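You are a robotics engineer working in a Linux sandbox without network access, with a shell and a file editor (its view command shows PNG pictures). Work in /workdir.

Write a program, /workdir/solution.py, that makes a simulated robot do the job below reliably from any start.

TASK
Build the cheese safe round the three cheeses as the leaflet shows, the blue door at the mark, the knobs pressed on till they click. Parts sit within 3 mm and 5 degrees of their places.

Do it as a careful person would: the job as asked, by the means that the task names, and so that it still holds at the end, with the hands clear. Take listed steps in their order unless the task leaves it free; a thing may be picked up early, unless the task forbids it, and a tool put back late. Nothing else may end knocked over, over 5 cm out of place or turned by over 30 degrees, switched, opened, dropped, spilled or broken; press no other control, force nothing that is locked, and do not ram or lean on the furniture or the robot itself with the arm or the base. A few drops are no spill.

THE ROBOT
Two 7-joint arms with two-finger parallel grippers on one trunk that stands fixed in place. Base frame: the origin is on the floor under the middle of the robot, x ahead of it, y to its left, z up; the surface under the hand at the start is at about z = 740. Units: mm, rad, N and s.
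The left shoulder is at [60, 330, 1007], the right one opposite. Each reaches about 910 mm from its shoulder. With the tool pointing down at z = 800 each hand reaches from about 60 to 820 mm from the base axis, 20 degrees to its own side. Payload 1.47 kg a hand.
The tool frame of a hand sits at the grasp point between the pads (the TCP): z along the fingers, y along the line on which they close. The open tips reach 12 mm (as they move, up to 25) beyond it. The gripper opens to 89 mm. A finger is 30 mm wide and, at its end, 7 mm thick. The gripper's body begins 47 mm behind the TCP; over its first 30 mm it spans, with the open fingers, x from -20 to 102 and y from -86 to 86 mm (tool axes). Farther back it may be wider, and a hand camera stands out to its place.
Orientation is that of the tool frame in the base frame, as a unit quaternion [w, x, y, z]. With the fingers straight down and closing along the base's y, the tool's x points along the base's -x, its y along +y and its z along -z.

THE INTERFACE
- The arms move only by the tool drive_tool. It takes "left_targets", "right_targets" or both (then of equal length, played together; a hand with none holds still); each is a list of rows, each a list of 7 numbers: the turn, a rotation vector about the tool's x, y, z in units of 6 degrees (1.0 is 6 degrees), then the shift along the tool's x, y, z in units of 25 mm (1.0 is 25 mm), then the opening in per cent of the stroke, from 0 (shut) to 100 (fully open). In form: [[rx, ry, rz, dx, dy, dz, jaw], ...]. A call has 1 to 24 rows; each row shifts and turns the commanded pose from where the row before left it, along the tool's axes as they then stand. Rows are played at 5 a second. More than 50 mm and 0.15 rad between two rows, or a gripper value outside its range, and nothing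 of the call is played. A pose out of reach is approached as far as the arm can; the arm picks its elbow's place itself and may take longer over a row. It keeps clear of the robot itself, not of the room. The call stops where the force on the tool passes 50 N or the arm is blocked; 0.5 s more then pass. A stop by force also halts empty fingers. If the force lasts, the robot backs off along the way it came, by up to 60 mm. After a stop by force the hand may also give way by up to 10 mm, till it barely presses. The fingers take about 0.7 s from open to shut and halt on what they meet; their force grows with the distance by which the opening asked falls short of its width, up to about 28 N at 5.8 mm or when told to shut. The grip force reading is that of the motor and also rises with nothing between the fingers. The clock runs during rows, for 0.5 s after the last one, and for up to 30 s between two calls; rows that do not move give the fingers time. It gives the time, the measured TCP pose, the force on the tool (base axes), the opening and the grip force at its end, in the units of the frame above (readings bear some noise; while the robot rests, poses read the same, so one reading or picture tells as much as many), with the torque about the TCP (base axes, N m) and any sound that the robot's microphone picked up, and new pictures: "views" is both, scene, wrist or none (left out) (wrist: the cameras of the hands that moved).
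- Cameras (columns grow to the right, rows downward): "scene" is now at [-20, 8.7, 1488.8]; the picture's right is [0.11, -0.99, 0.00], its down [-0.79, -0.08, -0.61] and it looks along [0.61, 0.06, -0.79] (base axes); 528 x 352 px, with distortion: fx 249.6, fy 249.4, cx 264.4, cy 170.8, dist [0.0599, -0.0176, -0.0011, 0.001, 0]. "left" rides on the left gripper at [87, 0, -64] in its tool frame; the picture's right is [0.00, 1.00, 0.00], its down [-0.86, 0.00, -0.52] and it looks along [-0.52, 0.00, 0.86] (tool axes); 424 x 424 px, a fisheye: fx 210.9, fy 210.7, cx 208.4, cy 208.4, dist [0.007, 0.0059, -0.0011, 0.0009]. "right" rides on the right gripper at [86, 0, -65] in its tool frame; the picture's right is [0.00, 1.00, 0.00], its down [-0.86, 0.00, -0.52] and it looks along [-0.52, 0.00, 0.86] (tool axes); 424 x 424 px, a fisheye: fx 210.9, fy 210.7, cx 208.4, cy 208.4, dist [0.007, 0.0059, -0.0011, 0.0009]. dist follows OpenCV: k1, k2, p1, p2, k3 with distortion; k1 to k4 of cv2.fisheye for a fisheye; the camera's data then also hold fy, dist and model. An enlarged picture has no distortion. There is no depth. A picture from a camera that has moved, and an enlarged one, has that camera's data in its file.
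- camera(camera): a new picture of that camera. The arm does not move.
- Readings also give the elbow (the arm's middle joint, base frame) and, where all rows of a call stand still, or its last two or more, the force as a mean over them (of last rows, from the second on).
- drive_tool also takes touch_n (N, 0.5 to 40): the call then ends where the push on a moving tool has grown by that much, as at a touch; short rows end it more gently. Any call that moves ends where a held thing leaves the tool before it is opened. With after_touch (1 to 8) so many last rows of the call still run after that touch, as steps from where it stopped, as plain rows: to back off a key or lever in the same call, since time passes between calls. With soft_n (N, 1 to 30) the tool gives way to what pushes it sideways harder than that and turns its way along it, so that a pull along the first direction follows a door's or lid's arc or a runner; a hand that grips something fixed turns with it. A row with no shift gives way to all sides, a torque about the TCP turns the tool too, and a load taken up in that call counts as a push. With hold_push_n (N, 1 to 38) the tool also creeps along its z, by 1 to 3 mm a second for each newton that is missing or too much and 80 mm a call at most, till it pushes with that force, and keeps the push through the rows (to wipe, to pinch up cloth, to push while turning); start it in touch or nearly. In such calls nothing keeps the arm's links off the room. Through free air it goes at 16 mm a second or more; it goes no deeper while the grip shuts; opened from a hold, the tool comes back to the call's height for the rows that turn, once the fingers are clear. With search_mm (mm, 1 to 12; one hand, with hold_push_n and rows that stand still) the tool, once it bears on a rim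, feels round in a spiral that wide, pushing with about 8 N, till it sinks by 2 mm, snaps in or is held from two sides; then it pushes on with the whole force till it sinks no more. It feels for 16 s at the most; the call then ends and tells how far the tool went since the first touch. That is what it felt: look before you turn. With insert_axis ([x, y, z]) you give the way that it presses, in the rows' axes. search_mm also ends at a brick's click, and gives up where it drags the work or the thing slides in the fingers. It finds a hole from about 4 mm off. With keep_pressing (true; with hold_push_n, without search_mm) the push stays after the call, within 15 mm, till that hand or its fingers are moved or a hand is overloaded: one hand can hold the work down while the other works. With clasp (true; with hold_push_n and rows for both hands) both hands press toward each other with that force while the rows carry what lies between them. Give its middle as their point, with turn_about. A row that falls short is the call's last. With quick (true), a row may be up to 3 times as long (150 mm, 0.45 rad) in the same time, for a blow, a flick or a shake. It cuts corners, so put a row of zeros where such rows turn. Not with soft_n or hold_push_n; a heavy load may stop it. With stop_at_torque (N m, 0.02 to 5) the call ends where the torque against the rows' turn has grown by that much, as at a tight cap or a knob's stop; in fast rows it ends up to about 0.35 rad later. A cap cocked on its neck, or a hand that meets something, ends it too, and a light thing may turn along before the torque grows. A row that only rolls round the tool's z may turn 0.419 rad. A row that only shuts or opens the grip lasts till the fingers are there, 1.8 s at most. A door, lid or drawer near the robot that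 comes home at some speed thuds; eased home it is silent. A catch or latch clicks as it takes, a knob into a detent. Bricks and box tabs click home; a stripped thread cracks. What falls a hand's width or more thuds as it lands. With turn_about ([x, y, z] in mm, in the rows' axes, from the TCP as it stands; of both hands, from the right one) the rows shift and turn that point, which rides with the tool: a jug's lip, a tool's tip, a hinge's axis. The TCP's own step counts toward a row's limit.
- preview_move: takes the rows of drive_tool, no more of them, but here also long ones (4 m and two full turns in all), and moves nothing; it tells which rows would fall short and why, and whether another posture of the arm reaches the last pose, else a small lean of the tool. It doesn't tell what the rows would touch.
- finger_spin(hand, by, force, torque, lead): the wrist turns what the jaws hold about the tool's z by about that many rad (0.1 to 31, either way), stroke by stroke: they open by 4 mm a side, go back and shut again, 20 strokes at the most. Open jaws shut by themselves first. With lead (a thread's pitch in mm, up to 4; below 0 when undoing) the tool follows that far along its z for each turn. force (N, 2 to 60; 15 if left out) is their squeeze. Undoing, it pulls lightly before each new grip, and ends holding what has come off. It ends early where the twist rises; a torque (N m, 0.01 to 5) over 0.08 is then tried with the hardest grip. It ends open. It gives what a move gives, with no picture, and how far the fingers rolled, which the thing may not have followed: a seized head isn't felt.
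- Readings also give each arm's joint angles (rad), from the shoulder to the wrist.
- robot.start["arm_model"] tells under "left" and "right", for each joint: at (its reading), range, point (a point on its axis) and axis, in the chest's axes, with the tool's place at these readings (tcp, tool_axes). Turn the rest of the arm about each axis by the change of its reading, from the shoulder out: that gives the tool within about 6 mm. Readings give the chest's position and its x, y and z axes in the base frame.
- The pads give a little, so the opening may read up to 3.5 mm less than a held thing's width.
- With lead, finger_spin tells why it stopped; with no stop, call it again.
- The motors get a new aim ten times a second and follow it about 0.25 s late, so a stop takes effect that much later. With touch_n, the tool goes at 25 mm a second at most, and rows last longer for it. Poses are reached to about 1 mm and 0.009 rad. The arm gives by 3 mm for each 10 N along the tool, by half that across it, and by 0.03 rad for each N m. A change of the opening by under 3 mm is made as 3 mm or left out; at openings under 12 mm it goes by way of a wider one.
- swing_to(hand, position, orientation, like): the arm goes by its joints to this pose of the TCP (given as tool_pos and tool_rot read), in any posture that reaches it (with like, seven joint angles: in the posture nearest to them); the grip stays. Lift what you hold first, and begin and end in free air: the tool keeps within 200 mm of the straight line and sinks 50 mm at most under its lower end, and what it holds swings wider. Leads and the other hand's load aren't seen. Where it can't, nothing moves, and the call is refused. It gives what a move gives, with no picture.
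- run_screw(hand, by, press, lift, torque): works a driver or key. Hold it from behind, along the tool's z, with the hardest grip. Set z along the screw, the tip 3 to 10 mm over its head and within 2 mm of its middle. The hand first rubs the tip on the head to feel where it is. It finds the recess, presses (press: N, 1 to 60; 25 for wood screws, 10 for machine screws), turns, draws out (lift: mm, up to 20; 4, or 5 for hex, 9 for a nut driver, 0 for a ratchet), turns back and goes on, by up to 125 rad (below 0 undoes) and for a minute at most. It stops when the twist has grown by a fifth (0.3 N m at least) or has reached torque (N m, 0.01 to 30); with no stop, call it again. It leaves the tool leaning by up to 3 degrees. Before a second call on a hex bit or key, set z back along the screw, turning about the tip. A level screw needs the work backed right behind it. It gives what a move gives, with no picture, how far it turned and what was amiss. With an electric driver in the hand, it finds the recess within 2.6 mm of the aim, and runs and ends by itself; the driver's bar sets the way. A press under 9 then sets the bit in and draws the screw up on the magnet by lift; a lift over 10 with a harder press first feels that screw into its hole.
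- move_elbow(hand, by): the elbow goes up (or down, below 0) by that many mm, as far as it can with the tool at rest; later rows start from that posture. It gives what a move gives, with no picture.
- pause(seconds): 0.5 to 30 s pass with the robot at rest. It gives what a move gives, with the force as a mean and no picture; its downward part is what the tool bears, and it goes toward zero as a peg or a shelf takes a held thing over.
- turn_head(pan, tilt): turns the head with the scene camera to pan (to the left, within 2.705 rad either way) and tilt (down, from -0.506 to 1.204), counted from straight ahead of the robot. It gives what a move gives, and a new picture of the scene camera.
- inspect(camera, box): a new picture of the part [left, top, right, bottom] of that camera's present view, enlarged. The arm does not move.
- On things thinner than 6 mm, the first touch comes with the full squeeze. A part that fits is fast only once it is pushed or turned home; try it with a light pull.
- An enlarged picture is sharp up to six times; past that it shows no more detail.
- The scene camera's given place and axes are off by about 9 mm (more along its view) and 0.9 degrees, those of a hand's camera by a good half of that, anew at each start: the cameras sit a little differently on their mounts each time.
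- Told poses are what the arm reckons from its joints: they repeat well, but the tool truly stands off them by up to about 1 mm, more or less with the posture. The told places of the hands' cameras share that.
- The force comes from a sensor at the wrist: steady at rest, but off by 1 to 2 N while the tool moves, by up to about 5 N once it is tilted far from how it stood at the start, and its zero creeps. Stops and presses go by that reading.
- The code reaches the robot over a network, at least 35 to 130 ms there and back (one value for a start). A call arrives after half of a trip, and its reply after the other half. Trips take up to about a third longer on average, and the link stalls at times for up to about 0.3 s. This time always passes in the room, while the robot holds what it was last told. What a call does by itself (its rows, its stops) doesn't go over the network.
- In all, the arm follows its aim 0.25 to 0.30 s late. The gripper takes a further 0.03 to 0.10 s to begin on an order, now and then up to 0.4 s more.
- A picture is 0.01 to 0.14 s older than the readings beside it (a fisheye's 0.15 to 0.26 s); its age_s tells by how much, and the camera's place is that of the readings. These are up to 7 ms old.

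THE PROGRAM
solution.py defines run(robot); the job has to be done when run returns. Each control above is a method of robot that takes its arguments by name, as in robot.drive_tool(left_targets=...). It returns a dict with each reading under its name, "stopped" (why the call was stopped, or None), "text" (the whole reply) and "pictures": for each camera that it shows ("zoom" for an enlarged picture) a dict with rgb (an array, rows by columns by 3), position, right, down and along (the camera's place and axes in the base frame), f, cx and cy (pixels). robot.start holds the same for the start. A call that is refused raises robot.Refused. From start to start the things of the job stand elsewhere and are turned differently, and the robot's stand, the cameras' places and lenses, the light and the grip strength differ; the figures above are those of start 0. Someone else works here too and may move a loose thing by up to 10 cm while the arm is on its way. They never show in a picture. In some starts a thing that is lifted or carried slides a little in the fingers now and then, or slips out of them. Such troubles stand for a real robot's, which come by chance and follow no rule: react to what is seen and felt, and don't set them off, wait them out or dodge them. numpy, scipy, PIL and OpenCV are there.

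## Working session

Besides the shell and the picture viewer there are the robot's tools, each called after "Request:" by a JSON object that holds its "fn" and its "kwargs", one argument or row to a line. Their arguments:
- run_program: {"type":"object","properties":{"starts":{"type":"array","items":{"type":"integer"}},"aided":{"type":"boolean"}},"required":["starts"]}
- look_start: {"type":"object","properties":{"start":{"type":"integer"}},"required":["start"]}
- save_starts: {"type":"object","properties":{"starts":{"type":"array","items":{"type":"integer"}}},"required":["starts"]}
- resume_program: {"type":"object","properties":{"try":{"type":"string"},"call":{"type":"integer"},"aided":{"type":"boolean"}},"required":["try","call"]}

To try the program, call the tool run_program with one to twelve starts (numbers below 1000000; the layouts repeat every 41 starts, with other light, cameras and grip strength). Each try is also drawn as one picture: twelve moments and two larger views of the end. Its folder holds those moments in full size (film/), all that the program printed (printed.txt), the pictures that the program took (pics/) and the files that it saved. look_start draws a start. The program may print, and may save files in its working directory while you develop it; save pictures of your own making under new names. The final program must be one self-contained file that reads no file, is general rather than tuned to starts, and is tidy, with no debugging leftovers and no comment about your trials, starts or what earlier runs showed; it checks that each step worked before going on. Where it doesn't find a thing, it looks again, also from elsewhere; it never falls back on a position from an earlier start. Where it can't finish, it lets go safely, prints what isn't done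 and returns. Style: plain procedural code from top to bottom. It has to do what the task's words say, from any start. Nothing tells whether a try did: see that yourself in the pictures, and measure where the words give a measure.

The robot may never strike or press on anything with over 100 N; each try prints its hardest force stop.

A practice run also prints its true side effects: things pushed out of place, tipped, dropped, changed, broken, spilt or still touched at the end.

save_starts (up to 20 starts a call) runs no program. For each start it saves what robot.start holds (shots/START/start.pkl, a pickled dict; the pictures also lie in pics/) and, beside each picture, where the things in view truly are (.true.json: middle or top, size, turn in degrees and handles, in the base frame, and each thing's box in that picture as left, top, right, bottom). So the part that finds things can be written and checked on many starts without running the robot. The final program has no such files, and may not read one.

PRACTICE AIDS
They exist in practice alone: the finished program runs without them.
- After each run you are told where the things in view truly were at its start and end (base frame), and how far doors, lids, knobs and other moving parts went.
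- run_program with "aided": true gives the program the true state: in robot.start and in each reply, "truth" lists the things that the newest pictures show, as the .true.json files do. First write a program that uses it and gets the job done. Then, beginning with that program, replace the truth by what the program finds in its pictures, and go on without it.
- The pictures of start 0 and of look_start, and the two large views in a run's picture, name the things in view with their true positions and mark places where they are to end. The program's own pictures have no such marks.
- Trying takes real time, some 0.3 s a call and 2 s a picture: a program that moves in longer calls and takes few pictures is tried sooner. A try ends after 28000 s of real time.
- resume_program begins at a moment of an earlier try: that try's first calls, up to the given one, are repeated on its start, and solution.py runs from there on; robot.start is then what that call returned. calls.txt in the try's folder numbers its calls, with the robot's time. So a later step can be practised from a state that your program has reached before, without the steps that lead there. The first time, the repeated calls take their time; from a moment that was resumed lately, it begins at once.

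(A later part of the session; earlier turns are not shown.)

```bash
cd /workdir && cat src/g_steps.py src/z_run.py
```

```text
# ---------------------------------------------------------------- handling

def take_turn(hand):
    """Let one hand work, with the other out of its way and its camera measured."""
    if link["at work"] != hand or twisted(hand):
        park(link["at work"])
    link["at work"] = hand
    if not mount[hand].any():
        calibrate(hand)


def hover(hand, pose, height):
    goal = within_reach(hand, raised(pose, height), 4.0)
    if hand not in load or load[hand][0] not in KNOBS:
        travel(hand, goal)
    elif drive(hand, low_way(hand, goal), 36.0):
        raise Trouble("the %s hand was stopped on its way" % hand)


def take(hand, name, grasp):
    """Grip a thing whose place is known, and lift it free."""
    width, wide, above, free, _ = handling(kind_of(name), grasp)
    pose = things[name] @ grasp
    travel(hand, raised(pose, above))
    if drive(hand, [pose], 5.0, touch_n=6.0):
        early = tool(hand)[2, 3] - pose[2, 3]
        rise(hand, above - early if early > 6 else 2.5)
        if early > 6:
            raise Trouble("the fingers met something on their way to the %s" % kind_of(name))
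    set_jaw(hand, LIGHT_GRIP.get(kind_of(name), 0.0))
    if empty(hand, kind_of(name)) or not -4.5 < opening(hand) - width < (10.0 if lying(name) else 3.0):
        let_go(hand, wide, above)
        raise Trouble("the fingers missed the %s" % kind_of(name))
    held = inv(tool(hand)) @ things[name]
    held[1, 3] = inv(grasp)[1, 3]
    load[hand], link["taken from"] = (name, held), (things.pop(name), seat.pop(name, None))
    link.setdefault(("home", name), link["taken from"])
    fallen.discard(name)
    if rise(hand, free, 10.0):
        raise Trouble("the %s does not come free" % kind_of(name))


def pick_up(names, goal, hands):
    """Take one of some like things, by a grasp that suits its goal. One that has toppled is first stood up."""
    if not names:
        raise Trouble("a part is not to be found")
    for _ in range(9):
        toppled = [name for name in names if lying(name)][:1]
        _, hand, name, pose = choose_grasp(toppled, None, SHOULDER) if toppled else choose_grasp(names, goal, hands)
        if hand is None:
            raise Trouble("no hand can take a %s to its place" % kind_of(names[0]))
        grasp = inv(things[name]) @ pose
        jaw[hand], above = handling(kind_of(name), grasp)[1:3]
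        take_turn(hand)
        hover(hand, things[name] @ grasp, 170 if name == "roof" or (toppled and name in POSTS) else above)
        if locate(hand, name):
            take(hand, name, grasp)
            if not toppled:
                return hand
            stand_up(hand)
    raise Trouble("the %s does not stay in place" % kind_of(name))


def stand_up(hand):
    """Take the held thing, which had toppled, to a free place and tip it toward upright there.
    If the grasp does not allow that, lay it down so that it can be taken better.
    The tool is tipped only while it faces sideways: in line with the forearm, the wrist would flip over."""
    name, held = load[hand]
    kind, lean = kind_of(name), 90 if name in POSTS else lean_of(link["taken from"][0])
    width, wide, above = HANDLING[kind][:3]
    place = free_place(hand, name, tool(hand), [things["base"]])
    facing, hold = place @ frame(yaw=heading(hand, grip(*place[:3, 3]))), pinch(2, width, 0, 63)
    if lean_of(hold @ held) < lean - 70:
        hold = resting(kind, 0) @ inv(held) if kind == "post" else hold
        tip, turns = 63, (90, -90, 105, -105, 120, -120)
    else:
        hold, tip = resting(kind, lean) @ inv(held), 0
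        turns = sorted(range(-160, 180, 20), key=lambda turn: best_pose(
            hand, [facing @ frame(yaw=turn) @ LYING_GRIPS[kind][0][1]], above, wide, all_but())[0])[:6]
    cost, pose = best_pose(hand, [facing @ frame(yaw=turn) @ hold for turn in turns], 30, wide, all_but())
    if cost >= BARRED:
        raise Trouble("there is no room to stand the %s up" % kind)
    steep = raised(pose @ pitch(-tip), above)
    hover(hand, steep, 0)
    hover(hand, pose, 30)
    stand_on_table(hand, upright(pose @ held, TABLE + resting(kind, 0)[2, 3]) if tip else pose @ held, 30)
    fallen.add(name)
    hover(hand, steep, 10)


def let_go(hand, wide, above):
    load.pop(hand, None)
    set_jaw(hand, wide)
    hold = within_reach(hand, raised(tool(hand), above), 2.0)
    drive(hand, [hold], 20.0)


def release(hand, pose, holder=None):
    """Leave the held thing standing at a pose."""
    name, held = load[hand]
    things[name] = pose
    if holder:
        seat[name] = holder
    let_go(hand, *handling(kind_of(name), inv(held))[1:3])
    return name


def settle(hand, goal, point=(0, 0, 0), within=(0.6, 0.6, 1.0)):
    """Bring the held thing to a pose, so that one point of it is true within some mm along the thing's axes."""
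    held = load[hand][1]
    drive(hand, [goal @ inv(held)], 15.0)
    for _ in range(7):
        miss = apply(goal, point) - apply(tool(hand) @ held, point)
        if (np.abs(miss @ goal[:3, :3]) < within).all():
            break
        drive(hand, [frame(*miss) @ tool(hand)])


def lower(hand, goal, touch):
    """Lower the held thing till it bears. Tells how far above its goal it stays."""
    held = load[hand][1]
    rise(hand, goal[2, 3] - 4.0 - (tool(hand) @ held)[2, 3], 4.0, touch_n=touch)
    return (tool(hand) @ held)[2, 3] - goal[2, 3]


def set_in(hand, goal, clear, touch, point=(0, 0, 0), holder="base"):
    """Lower the held thing into its place from `clear` mm above it. Where it bears too early, try round about."""
    for x, y in [(0, 0), (0, 0), *circle(0, 0, 2.7, 0, 6)[[0, 2, 4, 1, 3, 5], :2]]:
        settle(hand, raised(goal @ frame(x, y), clear), point)
        height = lower(hand, goal, touch)
        if height < 3.5:
            return release(hand, goal, holder)
        rise(hand, max(clear - height, 0.0) + 5.0)
        measure_load(hand)
    raise Trouble("the %s does not go into its place" % kind_of(load[hand][0]))


def present(hand, pose):
    """Hold a sheet near a pose, turned so that the head sees its face, and see from there how it hangs."""
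    if not edge_on(hand):
        return
    head, grasp = eye_of(link["head"]), inv(load[hand][1])
    way = (head - pose)[:3, 3] / np.linalg.norm((head - pose)[:3, 3])
    turned = [pose @ frame(yaw=turn) for turn in (0, 12, -12, 24, -24, 36, -36)]
    hover(hand, max(turned, key=lambda at: min(abs(way @ at[:3, 1]), 0.35) - (abs(wrist_turn(hand, at @ grasp)) > 150)) @ grasp, 20)
    call("pause", seconds=0.5)
    search_load(hand, zoom("scene", head, corners_of(carried(), 25)), [1.5, 1, 1.5, 0.5, 1.5, 0.5])
    name, held = load[hand]
    risen = (tool(hand) @ (held - inv(grasp)))[2, 3]   # nothing slides upward: a small rise is the camera's error
    load[hand] = name, between_pads(inv(tool(hand)) @ raised(tool(hand) @ held, -np.clip(risen, 0.0, 4.0)))


def bring(hand, place, inward=0.0):
    """Carry the held thing over a place on the base, or some mm inward of it, and see how it hangs.
    Gives the place, turned as the thing will stand in it."""
    name, held = load[hand]
    cost, pose = best_delivery(hand, [name], things["base"] @ place, inv(held))
    if cost >= BARRED:
        raise Trouble("the %s hand cannot bring the %s to its place" % (hand, kind_of(name)))
    height = KNOB_LIFT + 6 if name in KNOBS else HANDLING[kind_of(name)][4]
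    waiting = frame(*things["base"][:3, :2] @ place[:2, 3] * -inward / 80) @ raised(pose @ held, height)
    present(hand, waiting)
    hover(hand, waiting @ inv(load[hand][1]), 0)
    measure_load(hand)
    return inv(things["base"]) @ pose @ held


def sight(hand, name, place, points):
    """Measure the base or the roof in a picture of some points round a place. Gives the picture."""
    pic = look(hand, apply(things["base"] @ place, points))
    if not locate(hand, name, pic):
        raise Trouble("the %s has moved" % name)
    return pic


def stand_on_table(hand, goal, height):
    """Lower the held thing from some height over a place on the table till it bears, and let go of it."""
    rise(hand, -height - 6.0, 3.0, touch_n=3.0)
    release(hand, goal)


def set_down(hand, goal, holder=None):
    """Stand the held thing on the table or in its rack."""
    name, held = load[hand]
    goal = best_hold(hand, kind_of(name), goal, inv(held), 40, all_but(holder))[1] @ held
    height = KNOB_LIFT if name in KNOBS else 45
    present(hand, raised(goal, 60))
    hover(hand, goal @ inv(load[hand][1]), height)
    if holder is None:
        return stand_on_table(hand, goal, height)
    measure_load(hand)
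    if holder != "panel rack":
        return set_in(hand, goal, HANDLING[kind_of(name)][3], 4.0, holder=holder)
    thread(hand, raised(goal, 22), 73.5, 10)
    lower(hand, goal, 8.0)
    return release(hand, goal, holder)


def slide_base(path):
    """Pinch the base from above and slide it along a path."""
    _, hand, width, grasp = sliding_grip(path)
    if hand is None:
        raise Trouble("no hand can slide the base")
    if width < 10:   # held by a single wall, the base may swing: it is only drawn a little nearer
        path = path[:2] + [pose for pose in path[2:]
                           if apart(pose, path[0]) < 55 and abs(wrap(yaw_of(pose) - yaw_of(path[0]))) < 15]
    take_turn(hand)
    jaw[hand] = width + 22.0
    hover(hand, things["base"] @ grasp, 120)
    if not locate(hand, "base"):
        return
    pose = things["base"] @ grasp
    travel(hand, raised(pose, 16))
    if drive(hand, [raised(pose, 3)], 4.0, touch_n=5.0):
        raise Trouble("the fingers met something on their way to the base")
    set_jaw(hand, width + 7.0)
    rise(hand, -8, 1.0, touch_n=3.0)
    rise(hand, 1.0 + finger_reach(width) - finger_reach(opening(hand)))
    set_jaw(hand, 0.0)
    if abs(opening(hand) - width) < 4:
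        grasp = inv(things["base"]) @ tool(hand)
        for pose in path[1:]:
            if drive(hand, [pose @ grasp], 12.0, touch_n=20.0):
                break
        relocate("base", upright(tool(hand) @ inv(grasp), TABLE))
    let_go(hand, width + 12.0, 30)
    hover(hand, grip(*things["base"][:3, 3], yaw_of(tool(hand))), 220)
    locate(hand, "base")


def put_cheese(hand, place):
    place = bring(hand, place)
    sight(hand, "base", place, lattice([-110, 110], [-110, 110], [0]))
    set_in(hand, things["base"] @ place, 9, 4.0)


def put_post(hand, place):
    place = bring(hand, place)
    sight(hand, "base", place, lattice([-40, 90], [-40, 90], [0]))
    goal = things["base"] @ place
    name = set_in(hand, goal, TENON + 4, 8.0, (0, 0, -TENON))
    if not locate(hand, name) or apart(things[name], goal) > 3:
        raise Trouble("the post does not stand in its socket")


def post_at(pose):
    return min(POSTS, key=lambda name: apart(things[name], pose) if seat.get(name) == "base" else np.inf)


def mouth_of(goal):
    """The pose midway between the tops of the two grooves that take a sheet, and how far they lie from it."""
    ends = []
    for side in (-1, 1):
        grooves = apply(things[post_at(goal @ frame(80 * side))], [(7, 0, POST_TOP), (0, 7, POST_TOP)])
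        ends.append(min(grooves, key=lambda groove: np.linalg.norm(groove - goal[:3, 3])))
    way = ends[1] - ends[0]
    return frame(*(ends[0] + way / 2), np.degrees(np.arctan2(way[1], way[0]))), np.linalg.norm(way) / 2


def dip(hand, corner, depth):
    """Feel, step by step, whether a corner of the held sheet goes down freely by some mm. If it bears, it is
    taken back up. The farther it is from the grip, the lighter is the push that turns the sheet in the fingers."""
    start = tool(hand)
    push, limit = min(1.5, 100 / apart(start, start @ load[hand][1] @ corner)), link["hanging"] + 2.5
    for step in range(depth):
        rise(hand, -1.0)
        if force(hand)[2] > limit:
            break
        if step == 0:
            limit = force(hand)[2] + push
    else:
        return True
    rise(hand, start[2, 3] - tool(hand)[2, 3])
    if force(hand)[2] - link["hanging"] > 2.5:
        raise Trouble("the %s hangs lower than it seemed" % kind_of(load[hand][0]))
    measure_load(hand)
    return False


def thread(hand, mouth, half, depth):
    """Set the lower corners of the held sheet into their grooves, one after the other, each by a dip of some mm."""
    tip, clear = np.degrees(depth / (2 * HALF_PANEL)), 0.4 * depth
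    side = max((-1, 1), key=lambda end: spare_reach(hand, mouth @ pitch(tip * end) @ inv(load[hand][1])))
    first, second = frame(side * HALF_PANEL), frame(-side * HALF_PANEL)
    for inset, across in ((2.3, 0), (3, 0.8), (3, -0.8), (3, 1.6), (3, -1.6), (3.8, 0)):
        corner = mouth @ frame(side * (half - inset), across, clear)
        settle(hand, corner @ pitch((tip + 0.5) * side) @ inv(first), first[:3, 3], (0.7, 0.35, 0.8))
        if dip(hand, first, depth):
            break
    else:
        raise Trouble("the first corner does not find its groove")
    for nudge, swerve in ((0.8, 0), (2.0, 0), (1.5, 0.8), (1.5, -0.8), (1.5, 1.6), (1.5, -1.6), (3.0, 0)):
        corner = mouth @ frame(side * (half + nudge - 2 * HALF_PANEL), across + swerve, clear)
        settle(hand, corner @ twist([0, 0, 0, 0, tip * side, -side * swerve * 0.4]) @ inv(second), second[:3, 3], (0.5, 0.35, 0.8))
        if dip(hand, second, depth):
            return
    raise Trouble("the second corner does not find its groove")


def lowest(hand):
    return apply(tool(hand), hand_points(opening(hand)))[:, 2].min()


def slide_home(hand, mouth, half, depth):
    """Thread the held sheet into its grooves and slide it down to the base, or till the fingers reach the roof."""
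    thread(hand, mouth, half, depth)
    goal, held = mouth @ frame(z=-POST_TOP), load[hand][1]
    drive(hand, [raised(mouth, -depth - 3) @ inv(held)], 4.0)
    short = max(POST_TOP + ROOF_TOP + (tool(hand) @ held)[2, 3] - lowest(hand), 0.0) * ("roof" in fitted)
    if force(hand)[2] - link["hanging"] > 3.0 or not -3.0 < lower(hand, goal, 12.0) - short < 6.0:
        raise Trouble("the %s does not go down its grooves" % kind_of(load[hand][0]))
    name = release(hand, goal, "base")
    if recognise(look(hand), name) is None:
        raise Trouble("the %s does not stand in its grooves" % kind_of(name))


def put_panel(hand, place):
    place = bring(hand, place, 45.0)
    pic = sight(hand, "base", place, lattice([-105, 105], [-25, 25], [0, POST_TOP]))
    for side in (-80, 80):
        locate(hand, post_at(things["base"] @ place @ frame(side)), pic)
    mouth, half = mouth_of(things["base"] @ place)
    drive(hand, [raised(mouth, 14) @ inv(load[hand][1])], 20.0)
    slide_home(hand, mouth, half, 10)


def inspect_safe(hand):
    """Measure the base and its posts from above with the empty hand."""
    take_turn(hand)
    for _ in range(3):
        middle = things["base"][:3, 3]
        hover(hand, grip(*middle, heading(hand, grip(*middle))) @ frame(-20), 290)
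        pic = look(hand, corners_of(solids_of(["base"] + riders("base")), 10))
        if locate(hand, "base", pic):
            break
    for name in POSTS:
        pose = recognise(pic, name)
        things[name] = things[name] if pose is None else pose


def put_roof(hand, place):
    bring(hand, place)
    pins = np.array([apply(things[post_at(things["base"] @ corner)], (*PIN, 0)) for corner in PLACES["post"]])
    way = pins[1] + pins[2] - pins[0] - pins[3] + np.cross(pins[2] + pins[3] - pins[0] - pins[1], [0, 0, 1])
    goal = frame(*pins.mean(0), np.degrees(np.arctan2(way[1], way[0]))) @ frame(z=POST_TOP)
    set_in(hand, goal, PIN_TOP - POST_TOP + 4, 10.0)
    hover(hand, tool(hand), 130)
    locate(hand, "roof")


def put_knob(hand, place):
    place = bring(hand, place, 32.0)
    sight(hand, "roof", place, lattice([-60, 60], [-60, 60], [0]))
    set_in(hand, things["base"] @ place, 14, 4.0)


def press(name):
    """Press a knob with the shut finger tips till it clicks."""
    hand = link["at work"]
    if apart(tool(hand), things[name]) > 40:
        hover(hand, best_hold(hand, "knob", things[name], GRIPS["knob"][0][1], 40, all_but(name))[1], 60)
        if not locate(hand, "roof"):
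            raise Trouble("the safe has moved")
    top = tool(hand)
    top[:3, 3] = raised(things[name], KNOB_TOP)[:3, 3]
    top = top @ frame(z=-finger_reach(0.0))
    drive(hand, [raised(top, 12)])
    set_jaw(hand, 0.0)
    link["heard"] = ""
    for push in (18.0, 26.0, 34.0):
        rise(hand, -60.0, 3.0, touch_n=push)
        drive(hand, [raised(top, 12)], 10.0)
        if "snap" in link["heard"] or "click" in link["heard"]:
            return
    raise Trouble("the knob does not click")


def put_door(hand, place):
    place = bring(hand, place)
    sight(hand, "roof", place, lattice([-130, 130], [-30, 30], [POST_TOP]))
    slot = things["base"] @ place @ frame(z=POST_TOP + ROOF_TOP)
    drive(hand, [raised(slot, 12) @ inv(load[hand][1])], 20.0)
    thread(hand, slot, 73.5, 5)
    slide_home(hand, *mouth_of(things["base"] @ place), 5)
    set_jaw(hand, 0.0)
    rise(hand, things["door"][2, 3] + DOOR_TOP - 5.0 - lowest(hand), 4.0, touch_n=6.0)
    proud = lowest(hand) - things["door"][2, 3] - DOOR_TOP
    rise(hand, 40.0)
    if abs(proud) > 3.5:
        raise Trouble("the door does not stand on the base")


# ---------------------------------------------------------------- the job

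def search(pics):
    """Find all that is missing: in the head's pictures first, then from the hands, also behind the safe."""
    survey(pics)
    x, y = things["base"][:2, 3]
    for hand, side in (("right", -1), ("left", 1)):
        for view in ((x + 90, y + 60 * side), (430, 330 * side), (560, 150 * side), (480, -80 * side)):
            if missing():
                take_turn(hand)
                hover(hand, grip(*view, TABLE, heading(hand, grip(*view, TABLE))), 290)
                survey([look(hand)])
    if missing():
        refuted.clear()
        raise Trouble("the %s is not seen" % kind_of(missing()[0]))


def find_kit():
    """Find everything on the table, and learn from the base how the cameras sit."""
    for hand in SHOULDER:
        swing(hand, park_pose(hand), plain_posture(hand, park_pose(hand)))
    things.clear()
    pics = overview()
    survey(pics)
    if "base" not in things:
        raise Trouble("the base is not seen")
    take_turn("right")
    register_head(pics)
    find_edge(pics)
    for name in loose(list(things)):
        if name != "base":
            forget(name)
    search(pics)
    for name in ("roof", *RACKED):
        refine(pics, name)


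def place_base():
    """Slide the base to where both hands reach it well, with what is in its way set aside."""
    for _ in range(6):
        path = choose_site()
        for name in in_the_way(path):
            goal = free_place("right", name, things[name], path)
            set_down(pick_up([name], goal, ("right",)), goal)
        if len(path) > 1:
            slide_base(path)
        if apart(things["base"], path[-1]) < 12 and abs(wrap(yaw_of(things["base"]) - yaw_of(path[-1]))) < 6:
            return
    raise Trouble("the base does not slide to its place")


def install(names, put, place):
    """Take one of some like parts and put it into a place on the base."""
    goal = things["base"] @ place
    link["bound for"] = goal, "base"
    waiting = [name for name in names if name in things and name not in fitted]
    misplaced = [name for name in waiting if seat.get(name) == "base" or name in fallen]
    hand = link["at work"]
    if hand in load:
        take_turn(hand)
    else:
        hand = pick_up(misplaced or waiting, goal, HANDS[kind_of(names[0])])
    name, _ = load[hand]
    put(hand, place)
    fitted.append(name)


def install_roof():
    if not load and "roof" in things and things["roof"][2, 3] < TABLE + 100:
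        inspect_safe("right")
    install(["roof"], put_roof, PLACES["roof"][0])


def clear_hand():
    """Put away what is held, and take the hand out of the way."""
    hand = link["at work"]
    if hand in load:
        name, _ = load[hand]
        if kind_of(name) in ROUND:
            set_down(hand, free_place(hand, name, tool(hand), [things["base"]]))
        else:
            set_down(hand, *link["home", name])
    park(hand)


def look_again():
    """See from the head whether the large things are still in their places, and find what is missing."""
    clear_hand()
    pics = overview()
    for name in loose(["base", "roof", "post rack", "panel rack"]):
        shown = top_of_safe() if name == "base" else name
        if name not in fallen and fit_large(pics[1:], shown)[1] < 0.6 and follow(pics, name):
            refine(pics, shown)
    search(pics)


def persist(step, *arguments):
    """Do a step. After a mishap, look afresh and try again; a thing still in the hand gets a second try first."""
    for attempt in range(9):
        try:
            if load and lean_of(link["taken from"][0]) > 45:
                stand_up(link["at work"])
            if attempt and step is not find_kit and not (load and attempt % 2 and step is not place_base):
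                look_again()
            return step(*arguments)
        except Trouble as trouble:
            reason = trouble
    raise reason


def far_first(kind):
    return sorted(PLACES[kind], key=lambda place: -apart(things["base"] @ place, frame(*SHOULDER["left"])))


def build():
    persist(find_kit)
    persist(place_base)
    for names, put in ((CHEESES, put_cheese), (POSTS, put_post), (PANELS, put_panel)):
        for place in far_first(kind_of(names[0])):
            persist(install, names, put, place)
    persist(install_roof)
    for place in far_first("knob"):
        persist(install, KNOBS, put_knob, place)
        persist(press, fitted[-1])
    persist(install, ["door"], put_door, PLACES["door"][0])


def abandon():
    """Leave what is held on a free part of the table, whichever way it hangs, and take the hand away."""
    hand = link["at work"]
    if hand in load:
        name, held = load[hand]
        place = free_place(hand, name, tool(hand), [things["base"]])
        pose = frame(*(place - tool(hand) @ held)[:3, 3]) @ tool(hand)
        hover(hand, pose, 90)
        stand_on_table(hand, pose @ held, 90)
    park(hand)


def run(robot):
    wake(robot)
    try:
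        build()
    except Trouble as trouble:
        left = [name for name in CHEESES + POSTS + PANELS + ["roof"] + KNOBS + ["door"] if name not in fitted]
        print("Stopped because %s. Not done: %s." % (trouble, ", ".join(left)))
    for finish in (clear_hand, abandon):
        try:
            return finish()
        except Trouble as trouble:
            print("The hand is not yet clear: %s." % trouble)
```

```bash
cd /workdir && cat src/c_vision.py
```

```text
# ---------------------------------------------------------------- seeing

def picture(raw, camera):
    told = np.eye(4)
    told[:3] = np.array([raw["right"], raw["down"], raw["along"], raw["position"]], float).T
    told[:3, :3] = Rotation.from_matrix(told[:3, :3]).as_matrix()
    hand = camera if camera in SHOULDER else link["at work"]
    hidden_by = [(tool(hand), solid + [[-0.5], [0.5]]) for solid in hand_solids(opening(hand))]
    soft = cv2.GaussianBlur(np.asarray(raw["rgb"], np.float32), (0, 0), 0.7)
    return dict(raw, camera=camera, told=told, soft=soft, hidden_by=hidden_by)


def eye_of(pic):
    return pic["told"] @ twist(mount[pic["camera"]])


def project(lens, eye, points):
    local = apply(inv(eye), points)
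    k = lens.get("dist")
    if lens.get("model") == "fisheye":
        radius = np.hypot(local[..., 0], local[..., 1]) + 1e-9
        angle = np.arctan2(radius, local[..., 2])
        flat = local[..., :2] * (angle * np.polyval([k[3], k[2], k[1], k[0], 1], angle ** 2) / radius)[..., None]
    else:
        flat = local[..., :2] / np.maximum(local[..., 2:], 1e-3)
        if k is not None:
            square = np.minimum((flat ** 2).sum(-1, keepdims=True), 3.0)
            flat = flat * np.polyval([k[4], k[1], k[0], 1], square)
    return flat * [lens["f"], lens.get("fy", lens["f"])] + [lens["cx"] - 0.5, lens["cy"] - 0.5]


def in_picture(pic, pixels, border=2):
    rows, columns = pic["soft"].shape[:2]
    return ((pixels > border) & (pixels < [columns - 1 - border, rows - 1 - border])).all(-1)


def sample(image, pixels):
    pixels = pixels.astype(np.float32)
    return cv2.remap(image, pixels[..., 0], pixels[..., 1], cv2.INTER_LINEAR, borderMode=cv2.BORDER_REPLICATE)


def hidden(points, eye, solids):
    """Which points lie behind one of the solids."""
    result = np.zeros(len(points), bool)
    for pose, solid in solids:
        back = inv(pose)
        start = apply(back, points)
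        way = apply(back, eye[:3, 3]) - start + 1e-9
        low, high = (solid[0] + 0.1 - start) / way, (solid[1] - 0.1 - start) / way
        result |= np.maximum(np.minimum(low, high).max(1), 0) < np.minimum(np.maximum(low, high).min(1), 1)
    return result


def colours(pic):
    """Maps from 0 to 1 of the kit's colours, judged against the green of the table."""
    if "colours" not in pic:
        tone = np.log(pic["soft"] + 8.0)
        green = (tone[..., 1] - tone[..., 0] > 0.13) & (tone[..., 1] - tone[..., 2] > 0.1) & (tone[..., 1] > 3.8)
        if green.mean() > 0.02:
            link["green", pic["camera"]] = np.median(tone[green], 0)
        tone = tone - link.get(("green", pic["camera"]), np.log([98.0, 133.0, 100.0]))
        red, blue, light = tone[..., 0] - tone[..., 1], tone[..., 2] - tone[..., 1], tone[..., 1]
        warm = ramp(red, 0.2, 0.34) * ramp(red - blue, 0.25, 0.4)
        wood = warm * ramp(light, -0.25, -0.05) * ramp(red, 0.8, 0.65)
        green = ramp(red, 0.25, 0.12) * ramp(blue, 0.3, 0.18) * ramp(light, -1.1, -0.8)
        maps = {"green": green, "covered": 1 - green, "warm": warm, "wood": wood, "dark": (warm - wood) * ramp(red, 0.4, 0.55),
                "yellow": warm * ramp(blue, -0.12, -0.22) * ramp(light, -0.5, -0.3) * ramp(red, 0.7, 0.6),
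                "blue": ramp(blue - red, 0.25, 0.45) * ramp(blue, 0.25, 0.4),
                "white": ramp(red, 0.12, 0.22) * ramp(blue, 0.08, 0.18) * ramp(light, 0.0, 0.2)}
        pic["colours"] = {name: image.astype(np.float32) for name, image in maps.items()}
    return pic["colours"]


def plan_view(pics, colour, xs, ys, z):
    """One colour as seen on a level plane; later pictures cover earlier ones."""
    points = np.stack(np.meshgrid(xs, ys, [z], indexing="ij"), -1)[:, :, 0]
    layer = np.zeros(points.shape[:2], np.float32)
    for pic in pics:
        pixels = project(pic, eye_of(pic), points)
        layer = np.where(in_picture(pic, pixels), sample(colours(pic)[colour], pixels), layer)
    return layer


def spot(pics, patches, area, yaws=(0.0,), count=1, gap=3.0, z=TABLE, known=()):
    """The best places (score, pose) within an area for a pattern of coloured patches. A patch with a weight
    below zero counts against a place. Where one of the known solids is seen, the pictures tell nothing."""
    pad = int(max(np.abs(points[:, :2]).sum(1).max() for _, _, points in patches) / gap) + 2
    xs, ys = (np.arange(low - pad * gap, high + (pad + 1) * gap, gap) for low, high in (area[:2], area[2:]))
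    rows, columns, grid = len(xs) - 2 * pad, len(ys) - 2 * pad, lattice(xs, ys, [z])
    layers, padded, eye = {}, [(pose, solid + [[-4], [4]]) for pose, solid in known], eye_of(pics[0])
    for colour, against, height in {(colour, weight < 0, up) for colour, weight, points in patches for up in points[:, 2]}:
        layer, rays = plan_view(pics, colour, xs, ys, z + height), grid + [0, 0, height] - eye[:3, 3]
        ends = eye[:3, 3] + rays * (z + 5 - eye[2, 3]) / rays[:, 2:]
        layer[hidden(ends, eye, padded).reshape(layer.shape)] = 0.0 if against else 0.4
        layers[colour, against, height] = layer
    best, best_yaw = np.full((rows, columns), -9.0), np.zeros((rows, columns))
    for yaw in yaws:
        score = np.zeros((rows, columns), np.float32)
        for colour, weight, points in patches:
            cells = np.rint(apply(frame(yaw=yaw), points)[:, :2] / gap).astype(int) + pad
            for (i, j), height in zip(cells, points[:, 2]):
                score += layers[colour, weight < 0, height][i:i + rows, j:j + columns] * np.float32(weight / len(points))
        score = cv2.GaussianBlur(score, (0, 0), 0.7)
        best_yaw[score > best] = yaw
        best = np.maximum(best, score)
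    best /= sum(weight for _, weight, _ in patches if weight > 0)
    size = min(np.linalg.norm(points[:, :2], axis=1).max() for _, _, points in patches)
    found = []
    for _ in range(count):
        i, j = np.unravel_index(best.argmax(), best.shape)
        found.append((float(best[i, j]), frame(xs[i + pad], ys[j + pad], z, best_yaw[i, j])))
        best[np.hypot(*np.ogrid[-i:rows - i, -j:columns - j]) * gap < 1.5 * size + 8] = -9.0
    return found


def outline(pic, kind, pose, edges, others):
    """Visible points along the edges of a shape, in its own axes, each with its edge's direction."""
    if edges is not None:
        return points_along(pic, pose, edges, others + [(pose, solid) for solid in SOLIDS[kind]])
    rim = np.vstack([circle(0, 0, radius, z, 48) for radius, z in ROUND[kind]])
    rim = rim[cv2.convexHull(project(pic, eye_of(pic), apply(pose, rim)).astype(np.float32), returnPoints=False)[:, 0]]
    level = apply(inv(pose), eye_of(pic)[:3, 3])[2]
    end = [] if 0 < level < ROUND[kind][-1][1] else hoop(0, 0, *ROUND[kind][0 if level <= 0 else -1], 32)
    return points_along(pic, pose, list(zip(rim, np.roll(rim, 1, 0))) + end, others)


def points_along(pic, pose, edges, solids):
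    eye, edges = eye_of(pic), np.array(edges, float)
    lengths = np.linalg.norm(edges[:, 1] - edges[:, 0], axis=1)
    counts = np.clip(lengths / 1.2, 1, 10 + lengths / 8).astype(int)
    which = np.repeat(np.arange(len(edges)), counts)
    share = np.concatenate([(np.arange(count) + 1.0) / (count + 1) for count in counts])
    way = (edges[:, 1] - edges[:, 0])[which]
    points = edges[which, 0] + share[:, None] * way
    world = apply(pose, points)
    seen = in_picture(pic, project(pic, eye, world), 4) & ~hidden(world, eye, solids + pic["hidden_by"])
    return points[seen], (way / lengths[which, None])[seen]


def edge_profiles(pic, pose, points, ways, reach, lit=False):
    """Pixels and normals of edge points, and the contrast at each half pixel along the normals.
    With `lit`, an edge counts in full only if its left side is the lighter one."""
    eye = eye_of(pic)
    pixels = project(pic, eye, apply(pose, points))
    along = project(pic, eye, apply(pose, points + 0.1 * ways)) - pixels
    along /= np.linalg.norm(along, axis=1, keepdims=True) + 1e-12
    normals = along[:, ::-1] * [1, -1]
    line = pixels[:, None] + np.arange(-2 * reach - 1, 2 * reach + 2)[None, :, None] * normals[:, None] / 2
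    tone = sum(sample(pic["soft"], line + side * along[:, None]) for side in (-1.5, 0, 1.5)) / 360
    step = tone[:, 2:] - tone[:, :-2]
    return pixels, normals, np.linalg.norm(step, axis=2) * np.where(lit & (step[..., 0] < 0), 0.03, 1.0)


def sensitivity(pic, pose, points, normals):
    """How far each edge point moves across its edge, in pixels, per mm or degree of the shape."""
    eye = eye_of(pic)
    pixels = project(pic, eye, apply(pose, points))
    return np.stack([((project(pic, eye, apply(pose @ twist(step), points)) - pixels) * normals).sum(1) / 0.01
                     for step in 0.01 * np.eye(6)], 1)


def edge_matches(pic, pose, points, ways, reach, lit):
    """Edge points with the pixel and normal of the edge found next to each."""
    pixels, normals, contrast = edge_profiles(pic, pose, points, ways, reach, lit)
    peak = (contrast[:, 1:-1] >= contrast[:, :-2]) & (contrast[:, 1:-1] > contrast[:, 2:])
    nearness = np.exp(-(np.arange(1 - 2 * reach, 2 * reach) / (1.5 * reach)) ** 2)
    strength = contrast[:, 1:-1] * peak
    index, rows = (np.sqrt(strength) * nearness).argmax(1), np.arange(len(points))
    before, middle, after = (contrast[rows, index + shift] for shift in range(3))
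    offset = (index + 1 - 2 * reach + 0.5 * (before - after) / np.minimum(before - 2 * middle + after, -1e-6)) / 2
    good = strength[rows, index] > 0.025
    return points[good], (pixels + offset[:, None] * normals)[good], normals[good]


def fit(pics, kind, pose, span, slack=None, edges=None, others=(), pivot=np.eye(4)):
    """Lay a shape's edges on the pictures. It is searched within `span` (a twist about `pivot`), then eased
    in within `slack`. Gives the pose and the share of its visible edges that was found."""
    lit = edges is None and kind in LIT
    edges = EDGES.get(kind) if edges is None else edges
    span = np.array(span, float)
    free = np.flatnonzero(span)
    slack = span if slack is None else np.array(slack, float)

    def views(at):
        shapes = [(pic, *outline(pic, kind, at @ inv(pivot), edges, list(others))) for pic in pics]
        return [(pic, apply(inv(pivot), points), ways @ pivot[:3, :3]) for pic, points, ways in shapes if len(points)]

    pose = pose @ pivot
    for scale, steps in ((1.0, 21), (0.2, 11)):
        tries = np.zeros((steps ** len(free), 6))
        tries[:, free] = list(itertools.product(*[np.linspace(-scale, scale, steps) * span[i] for i in free]))
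        score, toll = np.zeros(len(tries)), 0.015 * ((tries[:, free] / span[free]) ** 2).sum(1)
        for pic, points, ways in views(pose):
            moves = sensitivity(pic, pose, points, edge_profiles(pic, pose, points, ways, 1)[1])
            far = np.abs(moves) @ span * scale
            reach = int(min(far.max(), 150)) + 3
            contrast = edge_profiles(pic, pose, points, ways, reach, lit)[2]
            width = max(0.7, np.median(far) / (steps - 1))
            contrast = cv2.dilate(contrast / (contrast + 0.1), np.ones((1, 2 * int(width) + 1), np.uint8))
            contrast = cv2.GaussianBlur(contrast, (0, 0), width, sigmaY=0.01)
            for row, move in zip(contrast, moves):
                score += row[np.clip(np.rint(2 * (tries @ move + reach)).astype(int), 0, len(row) - 1)] - toll
        pose = pose @ twist(tries[score.argmax()])
    start, share = pose, 0.0
    for reach in (4, 3, 2, 2):
        rows, misses, total = [np.zeros((0, 6))], [np.zeros(0)], 0
        for pic, points, ways in views(pose):
            total += len(points)
            points, pixels, normals = edge_matches(pic, pose, points, ways, reach, lit)
            rows.append(sensitivity(pic, pose, points, normals))
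            misses.append(((pixels - project(pic, eye_of(pic), apply(pose, points))) * normals).sum(1))
        allowed = np.clip(0.5 * np.linalg.norm(np.vstack(rows)[:, :3], axis=1), 1.0, 2.0)
        rows, misses = np.vstack(rows) * slack, np.concatenate(misses)
        if len(misses) < 12:
            return pose @ inv(pivot), 0.0
        moved, step = untwist(inv(start) @ pose) / np.maximum(slack, 1e-3) * (slack > 0), np.zeros(6)
        for _ in range(6):
            weights = 1 / (1 + ((misses - rows @ step) / (0.2 * reach)) ** 2) ** 2
            step = np.linalg.solve((rows.T * weights) @ rows + np.eye(6), (rows.T * weights) @ misses - moved)
        pose = pose @ twist(step * slack)
        share = np.count_nonzero(np.abs(misses - rows @ step) < allowed) / total
    return pose @ inv(pivot), share


def turned_by_grooves(pic, pose):
    """A post's pose, turned by quarters so that its grooves lie where the picture shows them.
    A groove on the far side shows less plainly than one that faces the camera."""
    turns, grooved = [pose @ frame(yaw=turn) for turn in (0, 90, 180, 270)], []
    for turn in turns:
        points, ways = points_along(pic, turn, GROOVE, [])
        contrast = edge_profiles(pic, turn, points, ways, 2, True)[2].max(1) if len(points) else np.zeros(1)
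        facing = np.cos(np.arctan2(*apply(inv(turn), eye_of(pic)[:3, 3])[1::-1]))
        grooved.append(np.mean(contrast / (contrast + 0.1)) - 0.12 * facing)
    return turns[np.argmax(grooved + np.roll(grooved, -1))]
```

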